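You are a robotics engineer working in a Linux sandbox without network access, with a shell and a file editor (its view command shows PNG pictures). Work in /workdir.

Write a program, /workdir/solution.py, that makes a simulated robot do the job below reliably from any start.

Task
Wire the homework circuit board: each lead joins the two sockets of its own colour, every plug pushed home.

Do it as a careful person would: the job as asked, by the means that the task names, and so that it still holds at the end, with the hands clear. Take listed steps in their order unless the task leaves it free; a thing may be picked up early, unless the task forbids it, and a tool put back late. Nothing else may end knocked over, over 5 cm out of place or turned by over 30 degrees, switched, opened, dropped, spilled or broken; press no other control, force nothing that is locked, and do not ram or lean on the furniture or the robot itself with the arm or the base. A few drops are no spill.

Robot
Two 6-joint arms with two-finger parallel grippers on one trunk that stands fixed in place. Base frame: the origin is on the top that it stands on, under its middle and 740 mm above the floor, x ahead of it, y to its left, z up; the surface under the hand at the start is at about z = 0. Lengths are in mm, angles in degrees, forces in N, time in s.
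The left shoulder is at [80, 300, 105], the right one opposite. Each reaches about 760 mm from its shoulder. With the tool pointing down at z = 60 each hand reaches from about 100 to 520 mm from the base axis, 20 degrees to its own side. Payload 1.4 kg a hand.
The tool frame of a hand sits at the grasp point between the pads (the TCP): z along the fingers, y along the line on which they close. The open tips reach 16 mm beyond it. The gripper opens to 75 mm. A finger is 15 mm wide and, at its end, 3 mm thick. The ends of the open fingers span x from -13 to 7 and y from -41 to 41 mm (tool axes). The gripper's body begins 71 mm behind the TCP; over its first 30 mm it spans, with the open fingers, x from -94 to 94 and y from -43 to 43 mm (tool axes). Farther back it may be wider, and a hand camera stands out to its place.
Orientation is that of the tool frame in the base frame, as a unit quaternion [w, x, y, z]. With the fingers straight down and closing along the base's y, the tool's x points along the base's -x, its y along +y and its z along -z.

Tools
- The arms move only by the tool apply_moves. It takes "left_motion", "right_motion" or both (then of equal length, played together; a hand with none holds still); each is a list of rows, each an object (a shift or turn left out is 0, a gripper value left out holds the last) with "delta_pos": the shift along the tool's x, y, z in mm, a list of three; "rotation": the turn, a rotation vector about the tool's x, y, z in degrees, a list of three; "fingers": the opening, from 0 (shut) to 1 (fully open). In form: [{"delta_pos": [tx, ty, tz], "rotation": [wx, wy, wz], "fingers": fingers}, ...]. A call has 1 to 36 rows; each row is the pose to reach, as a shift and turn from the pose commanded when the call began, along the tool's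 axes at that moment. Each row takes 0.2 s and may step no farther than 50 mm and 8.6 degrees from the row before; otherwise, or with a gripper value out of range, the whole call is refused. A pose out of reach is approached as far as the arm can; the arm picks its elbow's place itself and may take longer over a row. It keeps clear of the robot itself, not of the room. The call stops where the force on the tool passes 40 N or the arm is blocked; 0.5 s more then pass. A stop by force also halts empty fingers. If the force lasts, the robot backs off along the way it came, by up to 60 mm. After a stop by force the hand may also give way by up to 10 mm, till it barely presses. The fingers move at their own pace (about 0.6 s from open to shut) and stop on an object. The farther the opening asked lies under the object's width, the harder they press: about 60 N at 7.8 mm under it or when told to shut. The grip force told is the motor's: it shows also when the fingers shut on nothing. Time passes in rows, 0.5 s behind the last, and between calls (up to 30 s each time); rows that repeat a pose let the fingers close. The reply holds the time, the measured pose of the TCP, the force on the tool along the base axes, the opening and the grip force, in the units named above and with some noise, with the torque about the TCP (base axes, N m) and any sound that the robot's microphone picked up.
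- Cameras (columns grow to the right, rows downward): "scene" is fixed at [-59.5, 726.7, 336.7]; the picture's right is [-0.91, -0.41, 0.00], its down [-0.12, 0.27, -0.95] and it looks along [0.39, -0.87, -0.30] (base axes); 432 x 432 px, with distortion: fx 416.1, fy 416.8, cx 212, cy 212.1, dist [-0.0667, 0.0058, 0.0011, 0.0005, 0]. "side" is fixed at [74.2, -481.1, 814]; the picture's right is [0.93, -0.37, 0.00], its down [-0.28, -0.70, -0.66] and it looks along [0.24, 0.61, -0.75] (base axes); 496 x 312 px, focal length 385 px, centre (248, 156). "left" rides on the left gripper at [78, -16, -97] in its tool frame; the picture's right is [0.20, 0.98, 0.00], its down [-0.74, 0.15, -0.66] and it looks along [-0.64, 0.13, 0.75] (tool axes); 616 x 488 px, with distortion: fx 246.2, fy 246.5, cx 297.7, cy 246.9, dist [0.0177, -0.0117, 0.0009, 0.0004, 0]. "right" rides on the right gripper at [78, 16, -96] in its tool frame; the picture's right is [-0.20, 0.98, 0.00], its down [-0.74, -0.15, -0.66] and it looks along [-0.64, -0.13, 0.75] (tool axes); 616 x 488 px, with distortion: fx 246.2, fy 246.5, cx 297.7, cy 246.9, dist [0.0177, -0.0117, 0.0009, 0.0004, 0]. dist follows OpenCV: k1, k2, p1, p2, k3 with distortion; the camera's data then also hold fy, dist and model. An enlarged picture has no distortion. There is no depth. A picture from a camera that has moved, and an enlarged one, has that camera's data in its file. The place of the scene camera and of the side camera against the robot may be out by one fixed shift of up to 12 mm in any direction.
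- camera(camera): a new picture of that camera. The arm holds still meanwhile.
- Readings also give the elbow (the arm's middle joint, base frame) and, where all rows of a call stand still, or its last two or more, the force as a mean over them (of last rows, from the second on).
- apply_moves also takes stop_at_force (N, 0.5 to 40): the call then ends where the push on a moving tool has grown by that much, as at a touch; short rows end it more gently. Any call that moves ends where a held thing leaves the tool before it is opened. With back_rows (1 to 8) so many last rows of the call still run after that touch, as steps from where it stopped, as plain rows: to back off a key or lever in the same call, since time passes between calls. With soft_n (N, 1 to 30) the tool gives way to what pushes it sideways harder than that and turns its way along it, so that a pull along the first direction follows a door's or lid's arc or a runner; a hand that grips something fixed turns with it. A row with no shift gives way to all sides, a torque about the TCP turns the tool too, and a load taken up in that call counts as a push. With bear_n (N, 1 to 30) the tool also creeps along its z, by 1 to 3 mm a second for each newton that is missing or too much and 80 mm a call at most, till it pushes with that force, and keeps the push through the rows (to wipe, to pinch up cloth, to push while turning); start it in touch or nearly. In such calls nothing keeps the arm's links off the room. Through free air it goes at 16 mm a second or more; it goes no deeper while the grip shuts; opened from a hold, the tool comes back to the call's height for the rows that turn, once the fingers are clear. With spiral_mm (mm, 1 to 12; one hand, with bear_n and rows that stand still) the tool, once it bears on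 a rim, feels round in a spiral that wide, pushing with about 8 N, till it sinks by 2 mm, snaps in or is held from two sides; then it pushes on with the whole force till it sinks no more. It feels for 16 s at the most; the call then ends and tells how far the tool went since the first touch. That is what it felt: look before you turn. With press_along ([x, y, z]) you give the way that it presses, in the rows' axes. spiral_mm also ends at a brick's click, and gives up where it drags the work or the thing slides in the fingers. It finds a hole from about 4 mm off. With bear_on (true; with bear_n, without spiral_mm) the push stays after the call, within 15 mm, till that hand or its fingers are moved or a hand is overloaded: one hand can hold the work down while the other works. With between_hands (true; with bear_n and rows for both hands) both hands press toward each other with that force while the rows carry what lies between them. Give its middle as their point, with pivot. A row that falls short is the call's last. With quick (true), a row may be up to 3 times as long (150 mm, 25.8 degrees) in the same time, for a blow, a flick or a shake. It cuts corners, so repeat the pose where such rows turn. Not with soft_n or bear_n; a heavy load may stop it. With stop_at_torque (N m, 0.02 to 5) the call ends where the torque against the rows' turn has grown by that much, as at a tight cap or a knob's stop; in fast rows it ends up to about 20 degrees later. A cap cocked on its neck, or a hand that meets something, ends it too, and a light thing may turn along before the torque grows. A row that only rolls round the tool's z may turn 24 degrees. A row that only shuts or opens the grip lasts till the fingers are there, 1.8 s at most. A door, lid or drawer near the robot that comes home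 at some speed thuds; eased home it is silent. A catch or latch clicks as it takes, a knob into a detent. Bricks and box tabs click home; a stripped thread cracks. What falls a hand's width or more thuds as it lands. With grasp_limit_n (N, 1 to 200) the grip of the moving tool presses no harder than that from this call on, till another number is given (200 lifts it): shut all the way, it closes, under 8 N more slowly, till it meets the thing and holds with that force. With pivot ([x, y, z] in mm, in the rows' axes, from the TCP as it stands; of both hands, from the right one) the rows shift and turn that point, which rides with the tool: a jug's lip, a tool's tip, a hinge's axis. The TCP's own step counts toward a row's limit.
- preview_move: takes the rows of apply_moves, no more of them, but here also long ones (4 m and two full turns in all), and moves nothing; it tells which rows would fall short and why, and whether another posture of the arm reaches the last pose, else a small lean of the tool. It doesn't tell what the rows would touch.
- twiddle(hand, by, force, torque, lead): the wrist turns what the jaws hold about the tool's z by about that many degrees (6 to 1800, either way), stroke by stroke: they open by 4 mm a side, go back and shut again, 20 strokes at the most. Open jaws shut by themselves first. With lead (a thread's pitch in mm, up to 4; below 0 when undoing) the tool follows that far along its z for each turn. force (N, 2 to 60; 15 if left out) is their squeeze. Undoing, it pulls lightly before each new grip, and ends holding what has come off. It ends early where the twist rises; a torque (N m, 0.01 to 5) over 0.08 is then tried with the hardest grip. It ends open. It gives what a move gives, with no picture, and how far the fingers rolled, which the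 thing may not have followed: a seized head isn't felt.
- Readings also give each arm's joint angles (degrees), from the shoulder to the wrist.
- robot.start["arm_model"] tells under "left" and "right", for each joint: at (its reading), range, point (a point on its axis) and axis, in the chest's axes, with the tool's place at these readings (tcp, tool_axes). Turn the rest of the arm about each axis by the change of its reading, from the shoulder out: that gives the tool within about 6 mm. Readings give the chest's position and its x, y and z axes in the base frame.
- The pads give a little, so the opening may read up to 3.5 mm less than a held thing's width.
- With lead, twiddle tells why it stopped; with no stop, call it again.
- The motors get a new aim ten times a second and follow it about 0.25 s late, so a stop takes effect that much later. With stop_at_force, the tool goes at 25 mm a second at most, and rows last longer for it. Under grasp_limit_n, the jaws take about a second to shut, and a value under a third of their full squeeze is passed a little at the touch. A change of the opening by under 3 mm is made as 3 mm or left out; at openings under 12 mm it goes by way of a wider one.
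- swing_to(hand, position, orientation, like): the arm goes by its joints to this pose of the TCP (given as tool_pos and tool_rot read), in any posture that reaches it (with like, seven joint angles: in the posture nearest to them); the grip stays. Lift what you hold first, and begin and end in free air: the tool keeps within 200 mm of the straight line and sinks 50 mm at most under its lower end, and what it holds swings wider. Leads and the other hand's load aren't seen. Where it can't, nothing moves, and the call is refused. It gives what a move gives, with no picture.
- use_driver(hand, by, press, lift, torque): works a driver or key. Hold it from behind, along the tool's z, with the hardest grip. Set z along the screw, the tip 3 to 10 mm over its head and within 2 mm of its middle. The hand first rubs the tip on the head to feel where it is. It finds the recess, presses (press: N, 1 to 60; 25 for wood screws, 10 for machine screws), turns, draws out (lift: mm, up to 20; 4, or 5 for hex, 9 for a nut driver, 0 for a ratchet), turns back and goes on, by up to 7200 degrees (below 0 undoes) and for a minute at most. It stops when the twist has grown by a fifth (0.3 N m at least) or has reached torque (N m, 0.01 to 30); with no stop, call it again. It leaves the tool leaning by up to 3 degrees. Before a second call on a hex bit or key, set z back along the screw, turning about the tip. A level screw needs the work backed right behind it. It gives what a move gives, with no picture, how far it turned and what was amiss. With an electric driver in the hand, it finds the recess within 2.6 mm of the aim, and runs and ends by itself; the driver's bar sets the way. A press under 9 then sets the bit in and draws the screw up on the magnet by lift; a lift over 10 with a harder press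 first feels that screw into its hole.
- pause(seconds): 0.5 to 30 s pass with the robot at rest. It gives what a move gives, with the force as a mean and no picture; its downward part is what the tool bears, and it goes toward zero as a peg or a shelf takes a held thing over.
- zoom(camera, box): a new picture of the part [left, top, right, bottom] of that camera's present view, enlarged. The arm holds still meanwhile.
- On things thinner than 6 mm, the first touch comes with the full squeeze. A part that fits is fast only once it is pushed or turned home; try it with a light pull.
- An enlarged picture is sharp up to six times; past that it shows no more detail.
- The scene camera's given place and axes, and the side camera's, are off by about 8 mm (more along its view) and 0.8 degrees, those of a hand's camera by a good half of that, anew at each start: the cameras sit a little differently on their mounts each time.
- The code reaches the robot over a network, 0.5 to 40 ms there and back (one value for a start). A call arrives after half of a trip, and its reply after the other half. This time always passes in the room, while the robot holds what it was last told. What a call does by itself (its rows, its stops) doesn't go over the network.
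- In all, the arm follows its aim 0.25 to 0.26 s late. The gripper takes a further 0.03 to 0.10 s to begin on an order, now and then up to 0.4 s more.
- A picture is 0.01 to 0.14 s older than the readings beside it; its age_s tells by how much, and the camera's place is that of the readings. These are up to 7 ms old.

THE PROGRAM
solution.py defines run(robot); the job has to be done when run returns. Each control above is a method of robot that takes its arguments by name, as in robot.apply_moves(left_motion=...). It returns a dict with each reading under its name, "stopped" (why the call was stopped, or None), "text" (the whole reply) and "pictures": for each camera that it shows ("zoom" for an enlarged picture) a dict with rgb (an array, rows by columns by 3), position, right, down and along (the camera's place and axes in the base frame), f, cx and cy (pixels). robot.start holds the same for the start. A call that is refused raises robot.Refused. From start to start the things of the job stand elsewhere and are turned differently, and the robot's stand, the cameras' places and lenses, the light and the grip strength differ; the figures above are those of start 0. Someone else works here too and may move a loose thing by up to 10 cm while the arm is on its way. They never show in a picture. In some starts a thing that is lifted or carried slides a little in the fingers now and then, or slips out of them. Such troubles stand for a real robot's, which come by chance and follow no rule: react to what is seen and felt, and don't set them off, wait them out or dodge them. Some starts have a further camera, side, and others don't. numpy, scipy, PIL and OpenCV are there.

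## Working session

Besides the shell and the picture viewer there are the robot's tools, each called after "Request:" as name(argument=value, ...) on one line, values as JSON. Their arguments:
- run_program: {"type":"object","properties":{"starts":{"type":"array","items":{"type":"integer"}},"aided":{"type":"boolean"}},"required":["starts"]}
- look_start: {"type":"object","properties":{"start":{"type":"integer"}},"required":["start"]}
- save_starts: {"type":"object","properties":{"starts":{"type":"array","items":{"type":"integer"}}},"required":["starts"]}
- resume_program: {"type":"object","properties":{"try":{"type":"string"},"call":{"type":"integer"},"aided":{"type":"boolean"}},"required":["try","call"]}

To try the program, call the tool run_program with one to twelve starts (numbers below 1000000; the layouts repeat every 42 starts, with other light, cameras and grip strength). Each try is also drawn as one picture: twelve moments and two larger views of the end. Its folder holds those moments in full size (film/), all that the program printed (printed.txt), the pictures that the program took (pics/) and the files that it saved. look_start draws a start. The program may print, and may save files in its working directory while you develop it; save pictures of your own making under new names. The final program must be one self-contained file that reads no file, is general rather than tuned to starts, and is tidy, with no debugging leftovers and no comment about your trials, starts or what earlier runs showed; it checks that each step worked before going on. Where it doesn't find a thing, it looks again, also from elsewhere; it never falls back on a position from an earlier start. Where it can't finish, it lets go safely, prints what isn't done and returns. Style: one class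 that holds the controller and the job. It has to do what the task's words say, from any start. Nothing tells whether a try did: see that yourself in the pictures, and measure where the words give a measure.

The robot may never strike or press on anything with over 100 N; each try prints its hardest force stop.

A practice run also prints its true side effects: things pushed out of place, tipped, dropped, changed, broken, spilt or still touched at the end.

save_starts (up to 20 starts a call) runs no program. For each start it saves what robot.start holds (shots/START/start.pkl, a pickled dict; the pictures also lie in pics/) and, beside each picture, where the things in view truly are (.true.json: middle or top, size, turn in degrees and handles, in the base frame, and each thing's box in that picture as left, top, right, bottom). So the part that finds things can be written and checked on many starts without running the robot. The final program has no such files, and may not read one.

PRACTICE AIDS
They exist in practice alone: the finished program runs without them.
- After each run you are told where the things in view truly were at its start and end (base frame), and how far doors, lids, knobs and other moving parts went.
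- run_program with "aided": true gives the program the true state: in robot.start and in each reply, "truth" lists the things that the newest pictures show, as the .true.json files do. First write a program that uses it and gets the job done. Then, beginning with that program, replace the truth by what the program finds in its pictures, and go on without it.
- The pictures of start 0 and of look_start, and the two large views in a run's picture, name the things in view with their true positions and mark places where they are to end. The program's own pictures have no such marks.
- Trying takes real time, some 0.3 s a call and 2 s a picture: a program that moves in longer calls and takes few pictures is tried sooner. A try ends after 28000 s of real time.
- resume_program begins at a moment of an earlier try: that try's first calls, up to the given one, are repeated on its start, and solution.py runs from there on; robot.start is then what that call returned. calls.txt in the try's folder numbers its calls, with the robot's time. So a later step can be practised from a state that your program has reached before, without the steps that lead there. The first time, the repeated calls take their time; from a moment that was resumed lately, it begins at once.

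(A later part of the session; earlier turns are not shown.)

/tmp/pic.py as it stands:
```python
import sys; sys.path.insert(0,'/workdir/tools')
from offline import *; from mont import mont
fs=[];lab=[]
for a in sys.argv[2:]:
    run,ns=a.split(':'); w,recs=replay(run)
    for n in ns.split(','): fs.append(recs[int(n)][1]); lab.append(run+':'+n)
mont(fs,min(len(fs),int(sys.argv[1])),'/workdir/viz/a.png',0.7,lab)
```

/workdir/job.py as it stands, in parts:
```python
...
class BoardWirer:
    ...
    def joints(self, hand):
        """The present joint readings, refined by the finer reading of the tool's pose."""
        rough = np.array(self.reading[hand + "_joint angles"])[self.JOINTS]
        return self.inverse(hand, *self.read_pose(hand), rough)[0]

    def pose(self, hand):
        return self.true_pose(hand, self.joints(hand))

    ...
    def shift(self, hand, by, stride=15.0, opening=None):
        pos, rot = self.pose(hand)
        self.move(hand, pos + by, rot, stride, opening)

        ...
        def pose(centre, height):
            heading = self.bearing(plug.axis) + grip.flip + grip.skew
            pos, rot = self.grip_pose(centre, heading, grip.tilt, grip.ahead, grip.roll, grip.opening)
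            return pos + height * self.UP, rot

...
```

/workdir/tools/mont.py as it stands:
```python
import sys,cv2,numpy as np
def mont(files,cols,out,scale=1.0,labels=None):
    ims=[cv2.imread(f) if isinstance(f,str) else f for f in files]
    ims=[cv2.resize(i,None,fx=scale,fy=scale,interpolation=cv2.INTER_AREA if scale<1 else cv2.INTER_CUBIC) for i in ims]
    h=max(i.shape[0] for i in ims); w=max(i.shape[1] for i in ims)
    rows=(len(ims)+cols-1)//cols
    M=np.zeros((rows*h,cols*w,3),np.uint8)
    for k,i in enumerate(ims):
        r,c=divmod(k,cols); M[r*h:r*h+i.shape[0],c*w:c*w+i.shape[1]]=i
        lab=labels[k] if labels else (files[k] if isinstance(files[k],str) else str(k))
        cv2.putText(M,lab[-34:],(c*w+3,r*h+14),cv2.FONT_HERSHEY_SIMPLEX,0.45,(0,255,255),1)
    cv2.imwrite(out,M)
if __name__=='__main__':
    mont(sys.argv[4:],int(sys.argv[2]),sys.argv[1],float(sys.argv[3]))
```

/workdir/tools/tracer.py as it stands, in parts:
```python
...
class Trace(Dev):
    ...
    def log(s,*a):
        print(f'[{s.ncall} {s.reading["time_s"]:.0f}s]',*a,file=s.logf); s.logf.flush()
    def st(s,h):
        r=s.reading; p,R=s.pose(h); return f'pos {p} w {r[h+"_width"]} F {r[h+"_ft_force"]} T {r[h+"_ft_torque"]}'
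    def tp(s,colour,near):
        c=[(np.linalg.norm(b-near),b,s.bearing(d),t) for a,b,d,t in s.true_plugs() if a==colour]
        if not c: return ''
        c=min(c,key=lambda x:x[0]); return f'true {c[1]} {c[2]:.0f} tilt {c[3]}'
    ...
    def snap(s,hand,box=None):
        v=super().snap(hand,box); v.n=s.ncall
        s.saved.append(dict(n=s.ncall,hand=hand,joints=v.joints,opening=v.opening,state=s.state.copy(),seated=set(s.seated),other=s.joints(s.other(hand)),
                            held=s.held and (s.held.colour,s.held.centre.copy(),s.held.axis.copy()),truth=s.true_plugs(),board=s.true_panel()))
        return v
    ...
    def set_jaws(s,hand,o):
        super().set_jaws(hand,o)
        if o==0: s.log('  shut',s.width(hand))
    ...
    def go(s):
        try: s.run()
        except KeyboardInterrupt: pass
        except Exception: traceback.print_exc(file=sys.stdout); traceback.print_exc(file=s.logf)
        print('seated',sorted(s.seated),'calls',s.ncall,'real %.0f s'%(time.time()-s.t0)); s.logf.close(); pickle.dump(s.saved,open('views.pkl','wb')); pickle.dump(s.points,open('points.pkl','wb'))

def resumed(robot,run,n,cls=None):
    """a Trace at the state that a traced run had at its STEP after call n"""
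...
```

View /workdir/viz/a.png

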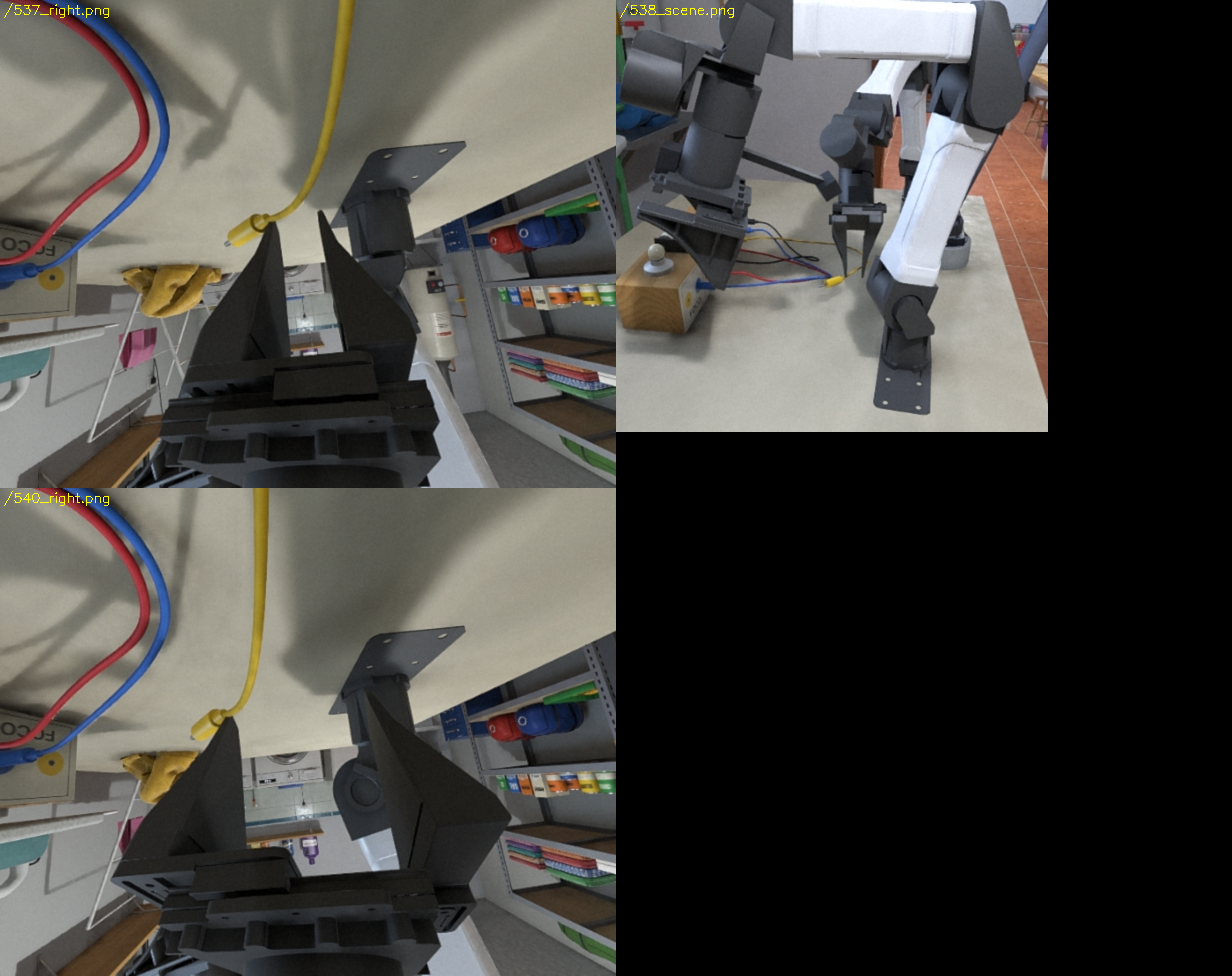

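```bash
cd /workdir && cat > solution.py <<'E'
import sys; sys.path.insert(0,'/workdir/tools')
from tracer import *
class T(Trace):
    on=False
    def retrace(s,*a):
        s.on=True; return super().retrace(*a)
    def command(s,name,**k):
        r=super().command(name,**k)
        if s.on and name=='apply_moves':
            s.on=False; s.log('   at',s.st('right'),'lag',s.lag('right')); s.snap('right'); s.log('      ',s.tp('yellow',np.array([150,200,0]))); s.on=True
        return r
def run(robot):
    w=resumed(robot,'028_start44',461,T); w.patience=1; w.limit=8; w.go()
E
```

```text
(no output)
```

Request:
resume_program(try="028_start44", call=461, aided=true)

```text
start 44: the program ran to its end; ended at 840 s after 137 calls; force stops 0; side effects: none; picture: runs/030_start44/film.png
truly, at the start (base frame, mm): yellow test lead middle [167.0, 85.0, 6.0]; yellow banana plug middle [153.0, 212.0, 6.0], turned 0.0 degrees; yellow banana plug middle [193.0, 212.0, 6.0], turned 0.0 degrees; blue test lead middle [237.0, 86.0, 4.0]; blue banana plug middle [221.0, 212.0, 6.0], turned 0.0 degrees; blue banana plug middle [263.0, 212.0, 6.0], turned 0.0 degrees; red test lead middle [252.0, -237.0, 5.0]; red banana plug middle [155.0, -170.0, 6.0], turned 66.0 degrees; black test lead middle [286.0, 155.0, 7.0]; black banana plug middle [303.0, 273.0, 6.0], turned -15.0 degrees; black banana plug middle [342.0, 262.0, 6.0], turned -15.0 degrees; homework circuit board middle [448.0, 159.0, 62.0], turned -84.0 degrees; yellow fish t-shirt middle [426.0, 628.0, 32.0], its own corners (two of the hem, then the upper outer ends) [[408.0, 619.0, 21.0], [429.0, 613.0, 1.0], [445.0, 688.0, 1.0], [450.0, 523.0, 8.0]], the middle of its top edge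 [488.0, 624.0, 1.0], 19% lying open
truly, at the end (base frame, mm): yellow test lead middle [269.0, 177.0, 32.0]; yellow banana plug middle [376.0, 297.0, 45.0], turned -84.0 degrees; yellow banana plug middle [395.0, 93.0, 45.0], turned -85.0 degrees; blue test lead middle [277.0, 140.0, 24.0]; blue banana plug middle [380.0, 256.0, 45.0], turned -81.0 degrees; blue banana plug middle [397.0, 52.0, 45.0], turned -85.0 degrees; red test lead middle [280.0, 150.0, 24.0]; red banana plug middle [391.0, 133.0, 45.0], turned 95.0 degrees; red banana plug middle [384.0, 215.0, 45.0], turned -85.0 degrees; black test lead middle [302.0, 82.0, 24.0]; black banana plug middle [402.0, 11.0, 45.0], turned -84.0 degrees; black banana plug middle [387.0, 174.0, 45.0], turned -84.0 degrees; homework circuit board middle [449.0, 159.0, 62.0], turned -85.0 degrees; yellow fish t-shirt middle [426.0, 628.0, 32.0], its own corners (two of the hem, then the upper outer ends) [[408.0, 619.0, 21.0], [429.0, 613.0, 1.0], [445.0, 688.0, 1.0], [450.0, 523.0, 8.0]], the middle of its top edge [488.0, 624.0, 1.0], 19% lying open
seated [0, 1, 2, 3, 4, 5, 6, 7] calls 598 real 181 s
```

```bash
cd /workdir && head -60 runs/030_start44/trace.txt | cut -c1-220
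```

```text
[461 719s] STEP seated [1, 2, 3, 4, 5, 6, 7]
[465 724s] survey left [179. 204. 150.] yellow(152,206,101|1.04)
[466 724s]   inspect yellow [152. 206.] -> [153.1 206.8   6.2] 101 score 1.24 sup 0.97 true [151.7 208.1   6. ] 100 tilt 90
[467 724s]   preview right [155. 196.  16.] 28 True
[467 724s] PLAN yellow [153. 207.] right flip 0.0 skew 0.0 roll 0.0 tilt 40.0 ahead 11.2 open 25.0 cost 5.5 land (array([283., 246.,  16.]), 52)
[471 737s]   inspect yellow [153. 207.] -> [151.9 219.9   7.3] 101 score 1.10 sup 1.00 true [151.7 208.1   6. ] 100 tilt 90
[473 739s]   low look [150.9 203.4  14. ] 100 edge 0.64
[474 740s]    at pos [154.9 197.6  24. ] w 24.6 F [1.2, 5.5, 0.6] T [-0.06, 0.06, 0.1] lag [  0.9 -11.  -10.4]
[475 740s]        true [151.7 208.1   6. ] 100 tilt 90
[476 741s]    at pos [155.  197.4  23.5] w 24.6 F [-0.2, 2.3, 3.9] T [0.02, 0.04, 0.04] lag [2.3 5.1 0.6]
[477 741s]        true [151.7 208.1   6. ] 100 tilt 90
[478 742s]    at pos [154.7 196.9  23.8] w 24.6 F [0.8, 2.7, 0.2] T [-0.09, 0.03, -0.01] lag [1.9 4.5 5.9]
[479 742s]        true [151.7 208.1   6. ] 100 tilt 90
[479 742s]   touch right off [ 1.9  4.6 -0.3] F [0.8, 2.7, 0.2]
[480 742s]    at pos [152.9 189.1  26.1] w 24.6 F [1.0, 0.4, -1.1] T [0.0, -0.01, 0.04] lag [ 0.1 -3.2  2.5]
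[481 742s]        true [151.7 208.1   6. ] 100 tilt 90
[482 743s]    at pos [152.4 193.   28.4] w 24.6 F [2.4, 4.9, 0.8] T [-0.07, 0.07, 0.07] lag [-0.4  0.4 -2.5]
[483 743s]        true [151.7 208.1   6. ] 100 tilt 90
[484 744s]    at pos [153.5 194.6  25.2] w 24.6 F [0.2, -2.2, 0.6] T [-0.04, -0.01, 0.04] lag [0.7 1.8 2.4]
[485 744s]        true [151.7 208.1   6. ] 100 tilt 90
[486 745s]    at pos [153.1 195.5  23.7] w 24.6 F [1.6, 4.5, 3.2] T [-0.07, 0.02, 0.07] lag [0.3 2.6 5.9]
[487 745s]        true [151.7 208.1   6. ] 100 tilt 90
[488 745s]    at pos [153.7 193.9  24.1] w 24.6 F [-0.3, -1.8, -1.3] T [-0.04, -0.01, 0.0] lag [ 0.8  0.9 11.3]
[489 745s]        true [151.7 208.1   6. ] 100 tilt 90
[489 745s]   touch right off [0.9 1.2 0.2] F [-0.3, -1.8, -1.3]
[490 746s]    at pos [153.4 193.7  25.1] w 10.8 F [-0.5, 0.3, -0.3] T [0.06, -0.01, 0.04] lag [0.6 0.9 1.4]
[491 746s]        true [151.7 208.1   6. ] 100 tilt 90
[491 746s]   shut 10.8
[492 748s]    at pos [153.2 192.7  67.6] w 10.8 F [2.5, 6.4, -0.3] T [0.01, 0.02, 0.04] lag [ 0.2 -1.  43.9]
[493 748s]        true [150.7 207.1  48. ] 100 tilt 90
[493 748s]   picked w 10.8 55.2 held [-0.9  0.  14. ]
[494 751s]    at pos [282.9 247.5  60.4] w 10.8 F [1.4, 3.5, 1.0] T [-0.06, 0.01, 0.0] lag [130.2  50.6  -7.9]
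[495 751s]        true [290.7 260.7  46. ] 55 tilt 92
[496 752s]    at pos [282.3 249.3  20.4] w 10.8 F [0.0, 3.3, 2.6] T [-0.06, 0.01, 0.03] lag [ -0.5   4.  -30.7]
[497 752s]        true [291.5 261.8   6. ] 52 tilt 90
[498 753s]    at pos [282.9 250.5  20.1] w 10.8 F [1.6, 5.3, 3.6] T [-0.09, 0.06, 0.04] lag [-0.2  4.3  5.1]
[499 753s]        true [292.5 263.8   6. ] 52 tilt 91
[500 754s]    at pos [282.4 247.8  20.8] w 10.8 F [-1.3, -4.0, -0.4] T [-0.01, -0.04, 0.02] lag [-0.7  1.4 10.7]
[501 754s]        true [291.5 260.8   6. ] 52 tilt 90
[501 754s]   touch right off [-0.6  1.7  4.7] F [-1.3, -4.0, -0.4]
[502 755s]    at pos [283.1 247.5  20.3] w 23.9 F [-0.4, -0.2, 1.6] T [0.0, -0.04, -0.01] lag [0.1 1.4 0.2]
[503 755s]        true [291.8 261.6   6. ] 57 tilt 90
[504 756s]    at pos [277.6 235.8  55.1] w 23.9 F [-3.0, -9.1, -2.2] T [0.11, 0.01, 0.08] lag [ -5.8 -11.   34.5]
[505 756s]        true [291.8 261.6   6. ] 57 tilt 90
[505 756s] STEP seated [1, 2, 3, 4, 5, 6, 7]
[506 761s]    at pos [ 353.1 -352.   198. ] w 23.9 F [1.3, 1.3, -0.9] T [-0.09, -0.01, -0.08] lag [  72.9 -596.5  130.2]
[507 761s]        true [291.8 261.6   6. ] 57 tilt 90
[508 763s]    at pos [ 271.  -399.4  191.3] w 23.9 F [0.8, -0.1, 1.2] T [-0.01, 0.03, -0.04] lag [-82.3 -48.6  -6.2]
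[509 763s]        true [291.8 261.6   6. ] 57 tilt 90
[510 765s]    at pos [ 271.  -399.4  191.3] w 23.9 F [1.0, 0.1, 1.3] T [-0.07, -0.01, -0.03] lag [0.9 0.6 1.4]
[511 765s]        true [291.8 261.6   6. ] 57 tilt 90
[512 765s] survey left [289. 255. 154.] yellow(292,261,58|1.10)
[513 765s]   inspect yellow [292. 261.] -> [292.2 261.5   6.1] 58 score 1.25 sup 1.00 true [291.8 261.6   6. ] 57 tilt 90
[513 765s] PLAN yellow [292. 261.] left flip 0.0 skew 0.0 roll 0.0 tilt 35.0 ahead 11.2 open 25.0 cost 0.1 land None
[514 771s]    at pos [ 271.  -399.4  191.3] w 23.9 F [0.8, 0.1, 0.7] T [-0.02, 0.0, -0.02] lag [0.9 0.6 1.4]
[515 771s]        true [291.8 261.6   6. ] 57 tilt 90
[516 771s]   inspect yellow [292. 261.] -> [292.  262.9   6.1] 58 score 1.16 sup 1.00 true [291.8 261.6   6. ] 57 tilt 90
[517 773s]    at pos [ 271.  -399.4  191.3] w 23.9 F [1.4, -0.3, 1.1] T [-0.03, 0.02, -0.05] lag [0.9 0.6 1.4]
[518 773s]        true [291.8 261.6   6. ] 57 tilt 90
[519 773s]   low look [291.8 264.1   6.5] 58 edge 0.55
```

```bash
cd /workdir && cat > solution.py <<'E'
def run(robot):
    def jaws(w):
        r=robot.apply_moves(right_motion=[{"fingers":w/75}]*2); print(w,r['right_width'],r['right_finger_force'])
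        robot.zoom(camera="right",box=[218,140,378,280])
    robot.zoom(camera="right",box=[218,140,378,280])
    for w in (7.5,3.5,24,0,24): jaws(w)
E
```

```text
(no output)
```

Request:
resume_program(try="028_start44", call=482, aided=true)

```text
start 44: the program ran to its end; ended at 752 s after 11 calls; force stops 0; side effects: none; picture: runs/031_start44/film.png
truly, at the start (base frame, mm): yellow test lead middle [167.0, 85.0, 6.0]; yellow banana plug middle [153.0, 212.0, 6.0], turned 0.0 degrees; yellow banana plug middle [193.0, 212.0, 6.0], turned 0.0 degrees; blue test lead middle [237.0, 86.0, 4.0]; blue banana plug middle [221.0, 212.0, 6.0], turned 0.0 degrees; blue banana plug middle [263.0, 212.0, 6.0], turned 0.0 degrees; red test lead middle [252.0, -237.0, 5.0]; red banana plug middle [155.0, -170.0, 6.0], turned 66.0 degrees; black test lead middle [286.0, 155.0, 7.0]; black banana plug middle [303.0, 273.0, 6.0], turned -15.0 degrees; black banana plug middle [342.0, 262.0, 6.0], turned -15.0 degrees; homework circuit board middle [448.0, 159.0, 62.0], turned -84.0 degrees; yellow fish t-shirt middle [426.0, 628.0, 32.0], its own corners (two of the hem, then the upper outer ends) [[408.0, 619.0, 21.0], [429.0, 613.0, 1.0], [445.0, 688.0, 1.0], [450.0, 523.0, 8.0]], the middle of its top edge [488.0, 624.0, 1.0], 19% lying open
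truly, at the end (base frame, mm): yellow test lead middle [223.0, 68.0, 17.0]; yellow banana plug middle [148.0, 218.0, 6.0], turned 13.0 degrees; yellow banana plug middle [394.0, 92.0, 45.0], turned -84.0 degrees; blue test lead middle [276.0, 138.0, 25.0]; blue banana plug middle [378.0, 255.0, 45.0], turned -80.0 degrees; blue banana plug middle [397.0, 51.0, 45.0], turned -84.0 degrees; red test lead middle [279.0, 148.0, 25.0]; red banana plug middle [390.0, 133.0, 45.0], turned 96.0 degrees; red banana plug middle [382.0, 215.0, 45.0], turned -84.0 degrees; black test lead middle [301.0, 81.0, 24.0]; black banana plug middle [402.0, 11.0, 45.0], turned -84.0 degrees; black banana plug middle [386.0, 174.0, 45.0], turned -83.0 degrees; homework circuit board middle [448.0, 159.0, 62.0], turned -84.0 degrees; yellow fish t-shirt middle [426.0, 628.0, 32.0], its own corners (two of the hem, then the upper outer ends) [[408.0, 619.0, 21.0], [429.0, 613.0, 1.0], [445.0, 688.0, 1.0], [450.0, 523.0, 8.0]], the middle of its top edge [488.0, 624.0, 1.0], 19% lying open
7.5 7.4 0.1
3.5 5.1 13.3
24 23.9 0.1
0 4.1 54.9
24 24.2 0.1
```

```bash
cd /workdir && python3 -c "
import sys; sys.path.insert(0,'tools')
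from mont import mont; import glob
fs=sorted(f for f in glob.glob('runs/031_start44/pics/*.png'))
print(fs); mont(fs,3,'viz/a.png',0.6,[f[-14:] for f in fs])"
```

```text
['runs/031_start44/pics/535_zoom.png', 'runs/031_start44/pics/537_zoom.png', 'runs/031_start44/pics/539_zoom.png', 'runs/031_start44/pics/541_zoom.png', 'runs/031_start44/pics/543_zoom.png', 'runs/031_start44/pics/545_zoom.png']
```

View /workdir/viz/a.png

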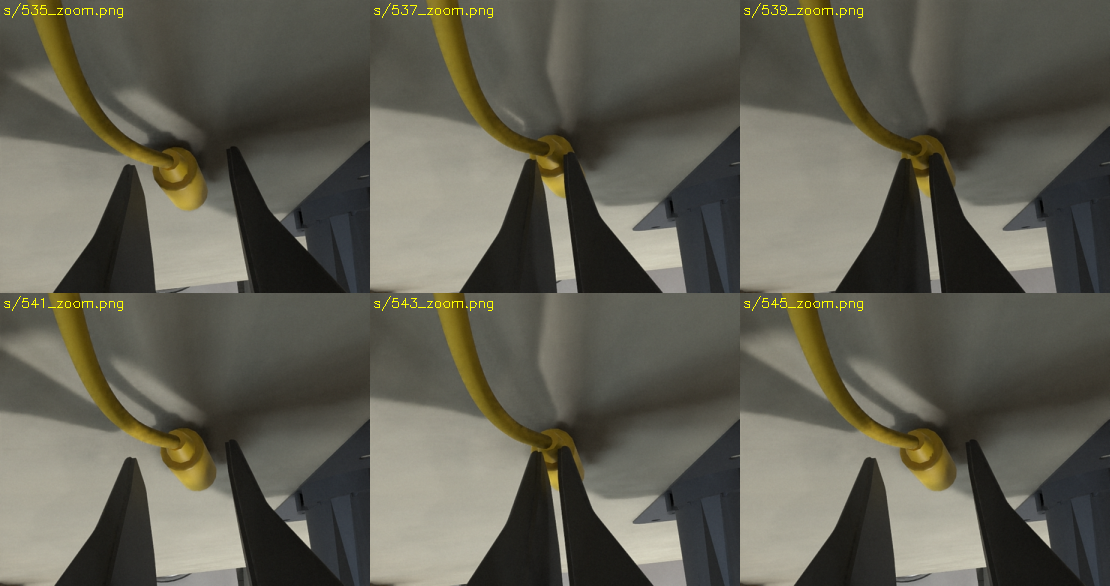

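```bash
cd /workdir && awk -F'[][ ]' '$2>=630 && $2<=668' runs/027_start24/trace.txt | cut -c1-170; echo; awk -F'[][ ]' '$2>=243 && $2<=275' runs/027_start25/trace.txt | cut -c1-170;  python3 /tmp/pic.py 2 027_start24:651 027_start25:263
```

```text
[630 1031s] CHECK 0 gap -0.8 fit 148 rim 19 true gap 0.5 board [366.  149.9] -1.0
[630 1031s] STEP seated [0, 1, 2, 4, 5, 6, 7]
[632 1033s] survey left [278. 240. 152.] 
[634 1037s] survey left [243.  43. 150.] black(205,148,92|0.95)
[635 1037s]   inspect black [205. 148.] -> [205.3 148.7   5.9] 91 score 1.01 lead 0.71 sup 0.84 true [204. 147.   6.] 90 tilt 90
[635 1037s] PLAN black [205. 149.] right flip 0.0 skew 0.0 roll 0.0 tilt 35.0 ahead 13.2 open 25.0 cost 2.2 land None
[639 1049s]   inspect black [205. 149.] -> [203.2 153.2   5.8] 90 score 0.94 lead 0.78 sup 0.84 true [204. 147.   6.] 90 tilt 90
[641 1051s]   low look [202.9 144.5   7. ] 90 edge 0.62
[644 1053s]   touch right off [0.7 4.6 1.6] F [0.3, 2.4, -0.2]
[648 1056s]   touch right off [-0.3 -0.8 -0.1] F [-0.6, -0.3, -0.3]
[649 1058s]   shut 11.0
[650 1059s]   picked w 11.0 56.4 held [-5.4 -0.  17.2]
[651 1059s]   held change along 4.8 up -0.7 side -0.3 pitch 2.3 tip 4.8 looks 1
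[653 1064s]   held change along -0.0 up 0.0 side -0.0 pitch 0.1 tip 0.1 looks 2
[654 1064s]   socket moved [-1.1  1.3 -0.5] vs filtered [-0.1  0.1 -0.5] lean [ 0.  -0.2]
[654 1064s]   push 3 roll 15.0 holder [ 16. 123.  36.] hd -75 tilt 52 force 32 cost 2.7
[656 1069s]   socket moved [-0.1  0.1 -0.5] vs filtered [-0.   0.  -0.5] lean [ 0.  -0.3]
[660 1073s]   touch left off [ 1.  -2.7  1.5] F [-4.0, -2.8, -1.1]
[663 1077s]   holding [ 20.8 125.   28.1] F [-0.5, 0.1, 27.4] turn [ 0.8 -0.1 -0.3] 
[665 1080s]   held change along -0.0 up 0.1 side -0.0 pitch 0.3 tip 0.2 looks 3
[666 1080s]   socket moved [ 0.5 -0.1  0.3] vs filtered [ 0.  -0.   0.3] lean [ 0. -0.]
[668 1081s]   held change along -0.3 up -2.7 side -0.0 pitch -11.2 tip 8.6 looks 4

[243 389s]   touch left off [-2.   1.2 14.7] F [-4.0, 3.6, -1.2]
[245 392s] STEP seated [2, 3, 7]
[247 395s] survey left [299. -30. 152.] red(301,-44,-77|1.21)
[248 395s]   inspect red [301. -44.] -> [301.2 -43.6   6. ] -77 score 1.30 lead 1.00 sup 1.00 true [297.6 -49.    8. ] 99 tilt 81
[248 395s] PLAN red [301. -44.] left flip 0.0 skew 0.0 roll 0.0 tilt 35.0 ahead 11.2 open 25.0 cost 0.4 land None
[250 401s]   inspect red [301. -44.] -> [300.4 -51.7   5.8] -74 score 1.02 lead 0.61 sup 1.00 true [297.6 -49.    8. ] 99 tilt 81
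[252 403s]   low look [295.7 -43.5   9.8] -75 edge 0.49
[255 406s]   touch left off [ 2.6 -2.6 -0.2] F [0.2, 0.2, 0.4]
[260 409s]   touch left off [0.6 1.1 0.2] F [2.2, -3.0, -0.5]
[261 410s]   shut 10.6
[262 412s]   picked w 10.6 58.5 held [-3.6 -0.  15.4]
[263 412s]   held change along -0.5 up 0.1 side 0.5 pitch -6.5 tip 3.4 looks 1
[265 417s]   held change along -0.0 up 0.2 side -0.0 pitch 0.9 tip 0.7 looks 2
[266 417s]   socket moved [-0.3  0.8  0.3] vs filtered [0.  0.1 0.3] lean [-0.   0.1]
[266 417s]   push 4 roll 0.0 holder [  20. -154.   36.] hd 75 tilt 60 force 32 cost 2.6
[268 422s]   socket moved [0.  0.1 0.3] vs filtered [0.  0.  0.3] lean [-0.   0.1]
[272 425s]   touch right off [ 1.3  1.4 -0.7] F [2.1, 0.1, 0.3]
[275 430s]   holding [  14.9 -157.4   21.3] F [-2.8, 1.8, 27.8] turn [-1.2  1.7  0.4] 
```

View /workdir/viz/a.png

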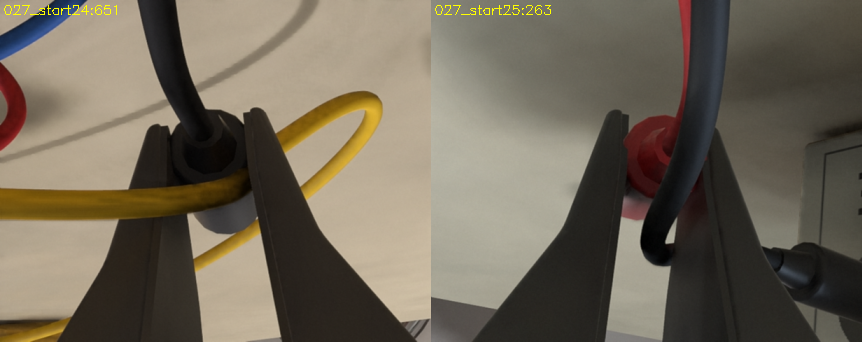

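```bash
cd /workdir && cat > solution.py <<'E'
import sys; sys.path.insert(0,'/workdir/tools')
from tracer import *
def run(robot):
    w=resumed(robot,'028_start44',487); h='right'; w.aims={k:w.joints(k) for k in w.HANDS}
    def show(t):
        w.snap(h); print(t,w.pose(h)[0],w.tp('yellow',w.pose(h)[0]))
    show('start')
    w.shift(h,np.array([20,-60,50.])); show('raised')
    for ax in (2,0,1):
        d=[0,0,0]; d[ax]=40
        w.command('apply_moves',right_motion=[{'delta_pos':d},{'delta_pos':[-x for x in d]}]*3+[{}]*2,quick=True); show(f'shake {ax}')
    w.set_jaws(h,0); w.set_jaws(h,24); show('jaws')
E
```

```text
(no output)
```

Request:
resume_program(try="028_start44", call=485, aided=true)

```text
start 44: the program ran to its end; ended at 760 s after 12 calls; force stops 0; side effects: circuit yellow lead a is still touched; circuit yellow lead is still touched; picture: runs/032_start44/film.png
truly, at the start (base frame, mm): yellow test lead middle [167.0, 85.0, 6.0]; yellow banana plug middle [153.0, 212.0, 6.0], turned 0.0 degrees; yellow banana plug middle [193.0, 212.0, 6.0], turned 0.0 degrees; blue test lead middle [237.0, 86.0, 4.0]; blue banana plug middle [221.0, 212.0, 6.0], turned 0.0 degrees; blue banana plug middle [263.0, 212.0, 6.0], turned 0.0 degrees; red test lead middle [252.0, -237.0, 5.0]; red banana plug middle [155.0, -170.0, 6.0], turned 66.0 degrees; black test lead middle [286.0, 155.0, 7.0]; black banana plug middle [303.0, 273.0, 6.0], turned -15.0 degrees; black banana plug middle [342.0, 262.0, 6.0], turned -15.0 degrees; homework circuit board middle [448.0, 159.0, 62.0], turned -84.0 degrees; yellow fish t-shirt middle [426.0, 628.0, 32.0], its own corners (two of the hem, then the upper outer ends) [[408.0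, 619.0, 21.0], [429.0, 613.0, 1.0], [445.0, 688.0, 1.0], [450.0, 523.0, 8.0]], the middle of its top edge [488.0, 624.0, 1.0], 19% lying open
truly, at the end (base frame, mm): yellow test lead middle [224.0, 43.0, 45.0]; yellow banana plug middle [205.0, 141.0, 95.0], turned -56.0 degrees; yellow banana plug middle [394.0, 92.0, 45.0], turned -84.0 degrees; blue test lead middle [276.0, 138.0, 25.0]; blue banana plug middle [378.0, 255.0, 45.0], turned -79.0 degrees; blue banana plug middle [397.0, 51.0, 45.0], turned -84.0 degrees; red test lead middle [279.0, 148.0, 25.0]; red banana plug middle [390.0, 133.0, 45.0], turned 96.0 degrees; red banana plug middle [382.0, 215.0, 45.0], turned -84.0 degrees; black test lead middle [301.0, 81.0, 24.0]; black banana plug middle [402.0, 11.0, 45.0], turned -84.0 degrees; black banana plug middle [386.0, 174.0, 45.0], turned -83.0 degrees; homework circuit board middle [448.0, 159.0, 62.0], turned -84.0 degrees; yellow fish t-shirt middle [426.0, 628.0, 32.0], its own corners (two of the hem, then the upper outer ends) [[408.0, 619.0, 21.0], [429.0, 613.0, 1.0], [445.0, 688.0, 1.0], [450.0, 523.0, 8.0]], the middle of its top edge [488.0, 624.0, 1.0], 19% lying open
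start [153.5 178.3  68.4] true [181.3 203.   46. ] 48 tilt 94
raised [174.4 119.8 119.1] true [200.3 145.1  99. ] 47 tilt 95
shake 2 [177.3 120.3 125.3] true [205.2 145.1 106. ] 46 tilt 95
shake 0 [175.7 122.1 121.1] true [203.2 146.2 101. ] 45 tilt 95
shake 1 [171.  121.  120.8] true [198.2 145.2 101. ] 45 tilt 95
jaws [171.5 120.1 120.7] true [201.7 138.8  95. ] 34 tilt 83
```

```bash
cd /workdir && grep -h "  shut" runs/02[3-8]_*/trace.txt | awk '{print $NF}' | sort -n | uniq -c | awk '{printf "%s:%s ", $2,$1}'; echo; grep "TROUBLE" runs/02[78]_*/trace.txt | sed 's/.*TROUBLE//; s/\(red\|blue\|black\|yellow\)/X/; s/\[.*//' | sort | uniq -c | sort -rn
```

```text
0.0:6 0.3:1 0.7:1 1.1:1 5.4:1 10.4:2 10.5:28 10.6:24 10.7:33 10.8:104 10.9:111 11.0:76 11.1:33 11.2:67 11.3:33 11.4:6 
     18  the X plug cannot be pushed in as it is held
     13  no loose X plug is to be seen
      6  the fingers did not close on the X plug alone
      4  the X plug is not where it was seen
      3  the X plug did not go into its socket
      2  no free way for the right hand to 
      1  the right hand was stopped in row 6 (right hand): the held thing left the tool; the commanded pose is now the measuX one
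      1  the right hand was stopped in row 4 (right hand): the held thing left the tool; the commanded pose is now the measuX one
      1  the right hand was stopped in row 11 (right hand): the force on the tool passed its limit at 40 N (the readings are from after the stop); the commanded pose is now the measuX one
      1  the left hand was stopped in row 4 (left hand): the force on the tool passed its limit at 50 N (the readings are from after the stop); the commanded pose is now the measuX one
```

```bash
cd /workdir && cat src/70_plan.py
```

```text
    # ------------------------------------------------------------------ planning

    def free_sockets(self, colour):
        return [i for i, name in enumerate(self.SOCKET_COLOURS) if name == colour and i not in self.seated]

    def lead_in_fingers(self, tilt):
        """How far the middle of a gripped barrel should lie ahead of the TCP."""
        return 2.5 + 0.25 * np.clip(tilt, -15.0, self.PUSH_TILT)

    @staticmethod
    def grasp(hand, colour, centre, axis):
        """A plug in a hand's tool frame, its axis as taken, the edges seen of it since and the socket it is in."""
        return SimpleNamespace(hand=hand, colour=colour, centre=centre, axis=axis, taken_axis=axis, edges=[],
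                               index=None)

    def usual_grip(self, hand, colour):
        """A plug as it is taken for pushing."""
        rot = self.attitude(0, self.PUSH_TILT)
        centre = (self.lead_in_fingers(self.PUSH_TILT), 0, self.RADIUS - self.fingertip_depth(rot)) @ rot
        return self.grasp(hand, colour, centre, rot[0])

    def socket_pose(self, grip, socket, gap, roll, dip=0.0):
        """The tool's pose with the pin of a held plug a gap in front of a socket, dipping by an angle."""
        axes = self.panel()[1]
        rot = self.attitude(self.state[-1], np.degrees(np.arctan2(grip.axis[2], -grip.axis[0])), roll)
        rot = self.turn(dip * axes[:, 1]) @ self.align(rot @ grip.axis, axes[:, 0]) @ rot
        return socket - gap * axes[:, 0] - rot @ self.tip(grip), rot

    def hold_options(self, hand):
        """All the ways in which a hand can press on a bare place of the board's top."""
        origin, axes = self.panel()
        spot, heading, tilt = self.combinations(range(len(self.BARE_SPOTS)), range(-120, 121, 15), range(4, 61, 8))
        spot, rot, corner = spot.astype(int), self.attitude(heading, tilt), self.FINGER_OUTLINE[2]
        pos = origin + self.BARE_SPOTS[spot] @ axes.T - rot @ corner
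        gap = self.clearance(pos, rot, 0.0, body=False)
        good = (gap > 6) & (self.clearance(pos + 8 * self.UP, rot, 0.0) > 4)
        spot, tilt, pos, rot, gap = spot[good], tilt[good], pos[good], rot[good], gap[good]
        joints, room = self.solve(hand, pos, rot)
        force = np.minimum(self.strength(hand, joints, -rot[:, 2], corner), self.HOLD_FORCE)
        loaded = joints + self.strain(hand, joints, -force[:, None] * rot[:, 2], corner)
        room = np.minimum.reduce([room, self.room(hand, loaded), self.solve(hand, pos + 50 * self.UP, rot)[1] + 2])
        cost = ((self.HOLD_FORCE - force) / 5 + tilt / 90 + np.maximum(12 - room, 0) / 10 + np.maximum(12 - gap, 0) / 5
                - self.BARE_SPOTS[spot, 0] / 30 + np.maximum(40 - joints[:, 4], 0) / 20
                + 2 * self.failed_holds[hand][spot])
        good = room > 3
        return SimpleNamespace(hand=hand, spot=spot[good], rot=rot[good], joints=joints[good], loaded=loaded[good],
                               force=force[good], cost=cost[good])

    def plan_push(self, grip, index, holds):
        """The best way for one hand to push a plug into a socket while the other holds the board, or None."""
        hand, best = grip.hand, None
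        under = self.socket(index) - 25 * self.panel()[1][:, 0]
        overhang = sum(max(70 - np.linalg.norm((hint.centre - under)[:2]), 0) for hint in self.hints) / 10
        for roll in (0.0, -15.0, 15.0, -30.0, 30.0):
            poses = [self.socket_pose(grip, self.socket(index), gap, roll) for gap in (self.FRONT - self.TIP, 25.0)]
            joints, room = self.solve(hand, *map(np.array, zip(*poses)))
            loaded = joints[0] + self.strain(hand, joints[0], 22.0 * grip.axis, self.tip(grip))
            room = min(room.min(), self.room(hand, loaded))
            if room < 3 or self.clearance(*poses[0], 12.0) < -4 or not len(holds.cost):
                continue
            gaps = np.min([self.arm_gap(holds.hand, mine, theirs) for mine, theirs in
                           ((holds.joints, joints[0]), (holds.joints, joints[1]), (holds.loaded, loaded))], axis=0)
            costs = (holds.cost + np.abs(self.BARE_SPOTS[holds.spot, 1] - self.SOCKETS[index, 1]) / 60 + abs(roll) / 40
                     + np.maximum(45 - gaps, 0) / 10 + max(12 - room, 0) / 6 + np.where(gaps > 18, 0, np.inf))
            choice = costs.argmin()
            if costs[choice] < (best.cost if best else np.inf):
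                best = SimpleNamespace(hand=hand, index=index, roll=roll, cost=costs[choice], holder=holds.hand,
                                       spot=holds.spot[choice], rot=holds.rot[choice], force=holds.force[choice],
                                       overhang=overhang)
        return best

    def plan_pushes(self, colour):
        """For each hand that can do it, its best push into a free socket of a colour."""
        pushes = {}
        for hand in self.HANDS:
            holds = self.hold_options(self.other(hand))
            plans = [self.plan_push(self.usual_grip(hand, colour), index, holds) for index in self.free_sockets(colour)]
            if any(plans):
                pushes[hand] = min(filter(None, plans), key=lambda plan: plan.cost)
        return pushes

    def fingertip_depth(self, rot, opening=0.0):
        """How far the lowest fingertip lies under the TCP."""
        return opening / 2 * np.abs(rot[..., 2, 1]) - (rot[..., 2, :] @ self.FINGER_OUTLINE[:3].T).min(-1)

    def grip_pose(self, centre, heading, tilt, ahead, roll=0.0, opening=0.0):
        """The tool's pose round a lying barrel, with a fingertip on the table."""
        rot = self.attitude(heading, tilt, roll)
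        height = self.fingertip_depth(rot, opening)
        aside = (self.RADIUS - height) * np.tan(np.radians(roll))
        pos = (centre - np.asarray(ahead)[..., None] * self.towards(heading)
               + aside[..., None] * self.towards(heading + 90))
        pos[..., 2] = height
        return pos, rot

    def grip_cost(self, hand, pos, rot, opening, least_gap):
        """How cramped the joints and the hand are at these grip poses and above them; infinite where too much so."""
        room = np.minimum(self.solve(hand, pos, rot)[1], self.solve(hand, pos + 45 * self.UP, rot)[1])
        gap = np.minimum(self.clearance(pos, rot, opening), self.clearance(pos + 45 * self.UP, rot, opening))
        above = (self.hull_points(pos, rot, opening)[..., 2] - self.hull[:, 3])[..., self.hull[:, 2] < -40].min(-1)
        costs = (np.maximum(10 - room, 0) / 6 + np.maximum(10 - gap, 0) / 4
                 + np.maximum(45 - self.foot_gap(pos, rot), 0) / 20)
        return np.where((room > 3) & (gap > least_gap) & (above > 8), costs, np.inf)

    def crowding(self, plug, pos, rot, opening):
        """How much of the table that the fingertips land on and sweep is taken up by other things."""
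        along, across = self.combinations(np.linspace(-2, 6, 5), (-1, -0.85, -0.7, -0.55, 0.55, 0.7, 0.85, 1))
        corner = (pos + rot @ self.FINGER_OUTLINE[2]) * (1, 1, 0) + 2 * self.UP
        side = rot[:, None, :, 1]
        points = (corner[:, None] + along[:, None] * np.cross(side, self.UP)
                  + np.multiply.outer(opening / 2 + 4, across)[..., None] * side)
        sight = self.unit(plug.view.origin - points)
        own = self.segment_distance(points + sight * (4 / sight[..., 2:]), plug, -22, 14) < 7.5
        levels = np.max([self.level(plug.view, colour, points)[0] for colour in plug.view.maps], axis=0)
        return np.where(own, 0, levels).mean(-1)

    def plan_grips(self, plug, hand, odd):
        """The ways in which a hand can take a lying plug, the best first. Odd ones are askew, or lean far."""
        if odd:
            choices = (-25, -12, 2, 12, 22, 35, 44), 0, (19,), (-40, -20, 0, 20, 40), (-20, 0, 20)
        else:
            choices = (2, 12, 22, 30, 35, 40), (-3, 0, 2), (19, 25), 0, 0
        flip, tilt, offset, width, skew, roll = self.combinations((0, 180), *choices)
        heading, ahead = self.bearing(plug.axis) + flip + skew, self.lead_in_fingers(tilt) + offset
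        opening = width + 0.4 * np.abs(skew)
        pos, rot = self.grip_pose(plug.centre, heading, tilt, ahead, roll, opening)
        direct = (flip == 0) & (tilt >= 30) & (not odd)
        costs = (self.grip_cost(hand, pos, rot, opening, 2.0) + 8 * self.crowding(plug, pos, rot, opening)
                 + np.abs(offset) / 10 + (width < 25) * 0.3 + np.abs(skew) / 40 + np.abs(roll) / 20
                 + np.where(direct, np.abs(tilt - self.PUSH_TILT) / 15, np.abs(tilt) / 40)
                 + self.dice.random(len(tilt)) * min(self.setbacks[plug.colour], 4) / 2)
        return [SimpleNamespace(hand=hand, plug=plug, flip=flip[i], skew=skew[i], tilt=tilt[i], roll=roll[i],
                                ahead=ahead[i], opening=opening[i], pose=(pos[i], rot[i]), direct=direct[i],
                                cost=costs[i], landing=None) for i in np.argsort(costs) if np.isfinite(costs[i])]

    def landings(self, plug, pushes):
        """Free places and headings for a plug, from which a hand can take it for pushing, with their costs."""
        x, y, heading = self.combinations(range(150, 520, 35), range(-270, 430, 35), range(-120, 121, 20))
        centre = np.stack([x, y, 0 * x + self.RADIUS], -1)
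        taken = cv2.dilate(np.uint8(self.mess > 0.4), np.ones((3, 3)))
        free = np.minimum(cv2.distanceTransform(1 - taken, cv2.DIST_L2, 5), 100) * self.CELL
        space = free[tuple(np.int32((centre - self.table_grid[0, 0])[:, :2].T / self.CELL))]
        origin, axes = self.panel()
        good = (self.obstacle_distance(centre) > 65) & ((centre - origin) @ axes[:, 0] < -40)
        for index in self.seated:
            if self.SOCKET_COLOURS[index] == plug.colour:
                good &= np.linalg.norm(centre - self.socket(index), axis=1) < 0.75 * self.CORD_LENGTH
        centre, heading, space = centre[good], heading[good], space[good]
        costs = np.full(len(heading), np.inf)
        for hand, push in pushes.items():
            poses = [self.grip_pose(centre, heading + spring, self.PUSH_TILT, 10.0) for spring in (-25, 25)]
            room = np.min([np.minimum(self.solve(hand, *pose)[1], self.foot_gap(*pose) / 3) for pose in poses], axis=0)
            costs = np.minimum(costs, np.where(room > 0, np.maximum(14 - room, 0) / 6 + push.cost / 3, np.inf))
        good = np.isfinite(costs)
        costs += np.maximum(35 - space, 0) / 9 + np.linalg.norm(centre - plug.centre, axis=1) / 120
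        return centre[good], heading[good], costs[good]

    def plan_landing(self, grip, landings):
        """Completes a grip with the best place where the hand can lay the plug down. Gives whether there is one."""
        centre, heading, costs = landings
        if not len(costs):
            return False
        turn = self.wrap(heading - self.bearing(grip.plug.axis))
        heading = heading + np.clip(0.2 * turn, -20, 20)        # the cord springs part of the way back
        pos, rot = self.grip_pose(centre, heading + grip.flip, grip.tilt, grip.ahead)
        costs = (costs + np.abs(turn) / 90 + self.grip_cost(grip.hand, pos, rot, 25.0, 15.0)
                 + self.dice.random(len(costs)) * min(self.setbacks[grip.plug.colour], 4) / 2)
        for best in np.argsort(costs)[:8]:
            if np.isfinite(costs[best]) and self.permitted(grip.hand, pos[best], rot[best]):
                grip.landing, grip.cost = (pos[best], rot[best]), grip.cost + costs[best]
                return True
        return False

    def first_permitted(self, grips):
        """The first grip, of a few with different attitudes, that the robot lets its hand come down to."""
        tried = set()
        for grip in grips:
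            attitude = grip.hand, id(grip.plug), grip.flip, grip.skew, grip.tilt, grip.roll
            if attitude not in tried and len(tried) < 12:
                tried.add(attitude)
                if self.permitted(grip.hand, *grip.pose):
                    return grip
        return None

    def plan(self, plugs):
        """The best grip on one of these plugs: for pushing it in if that can be, else for laying it down afresh."""
        colour = plugs[0].colour
        pushes, landings, possible = self.plan_pushes(colour), {}, []
        if not pushes:
            raise self.Trouble(f"no hand can reach a free {colour} socket")
        for odd in (False, True):
            lists = [self.plan_grips(plug, hand, odd) for plug in plugs for hand in self.HANDS]
            direct = [grip for grips in lists for grip in grips if grip.direct and grip.hand in pushes]
            best = self.first_permitted(sorted(direct, key=lambda grip: grip.cost + pushes[grip.hand].cost / 3))
            if best:
                return best
            for grips, flip in ((grips, flip) for grips in lists for flip in (0, 180)):
                grip = self.first_permitted(grip for grip in grips if grip.flip == flip)
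                if grip and id(grip.plug) not in landings:
                    landings[id(grip.plug)] = self.landings(grip.plug, pushes)
                if grip and self.plan_landing(grip, landings[id(grip.plug)]):
                    possible.append(grip)
            if possible and (odd or self.setbacks[colour] < 2):
                return min(possible, key=lambda grip: grip.cost)
        raise self.Trouble(f"no hand can take a {colour} plug where it lies")
```

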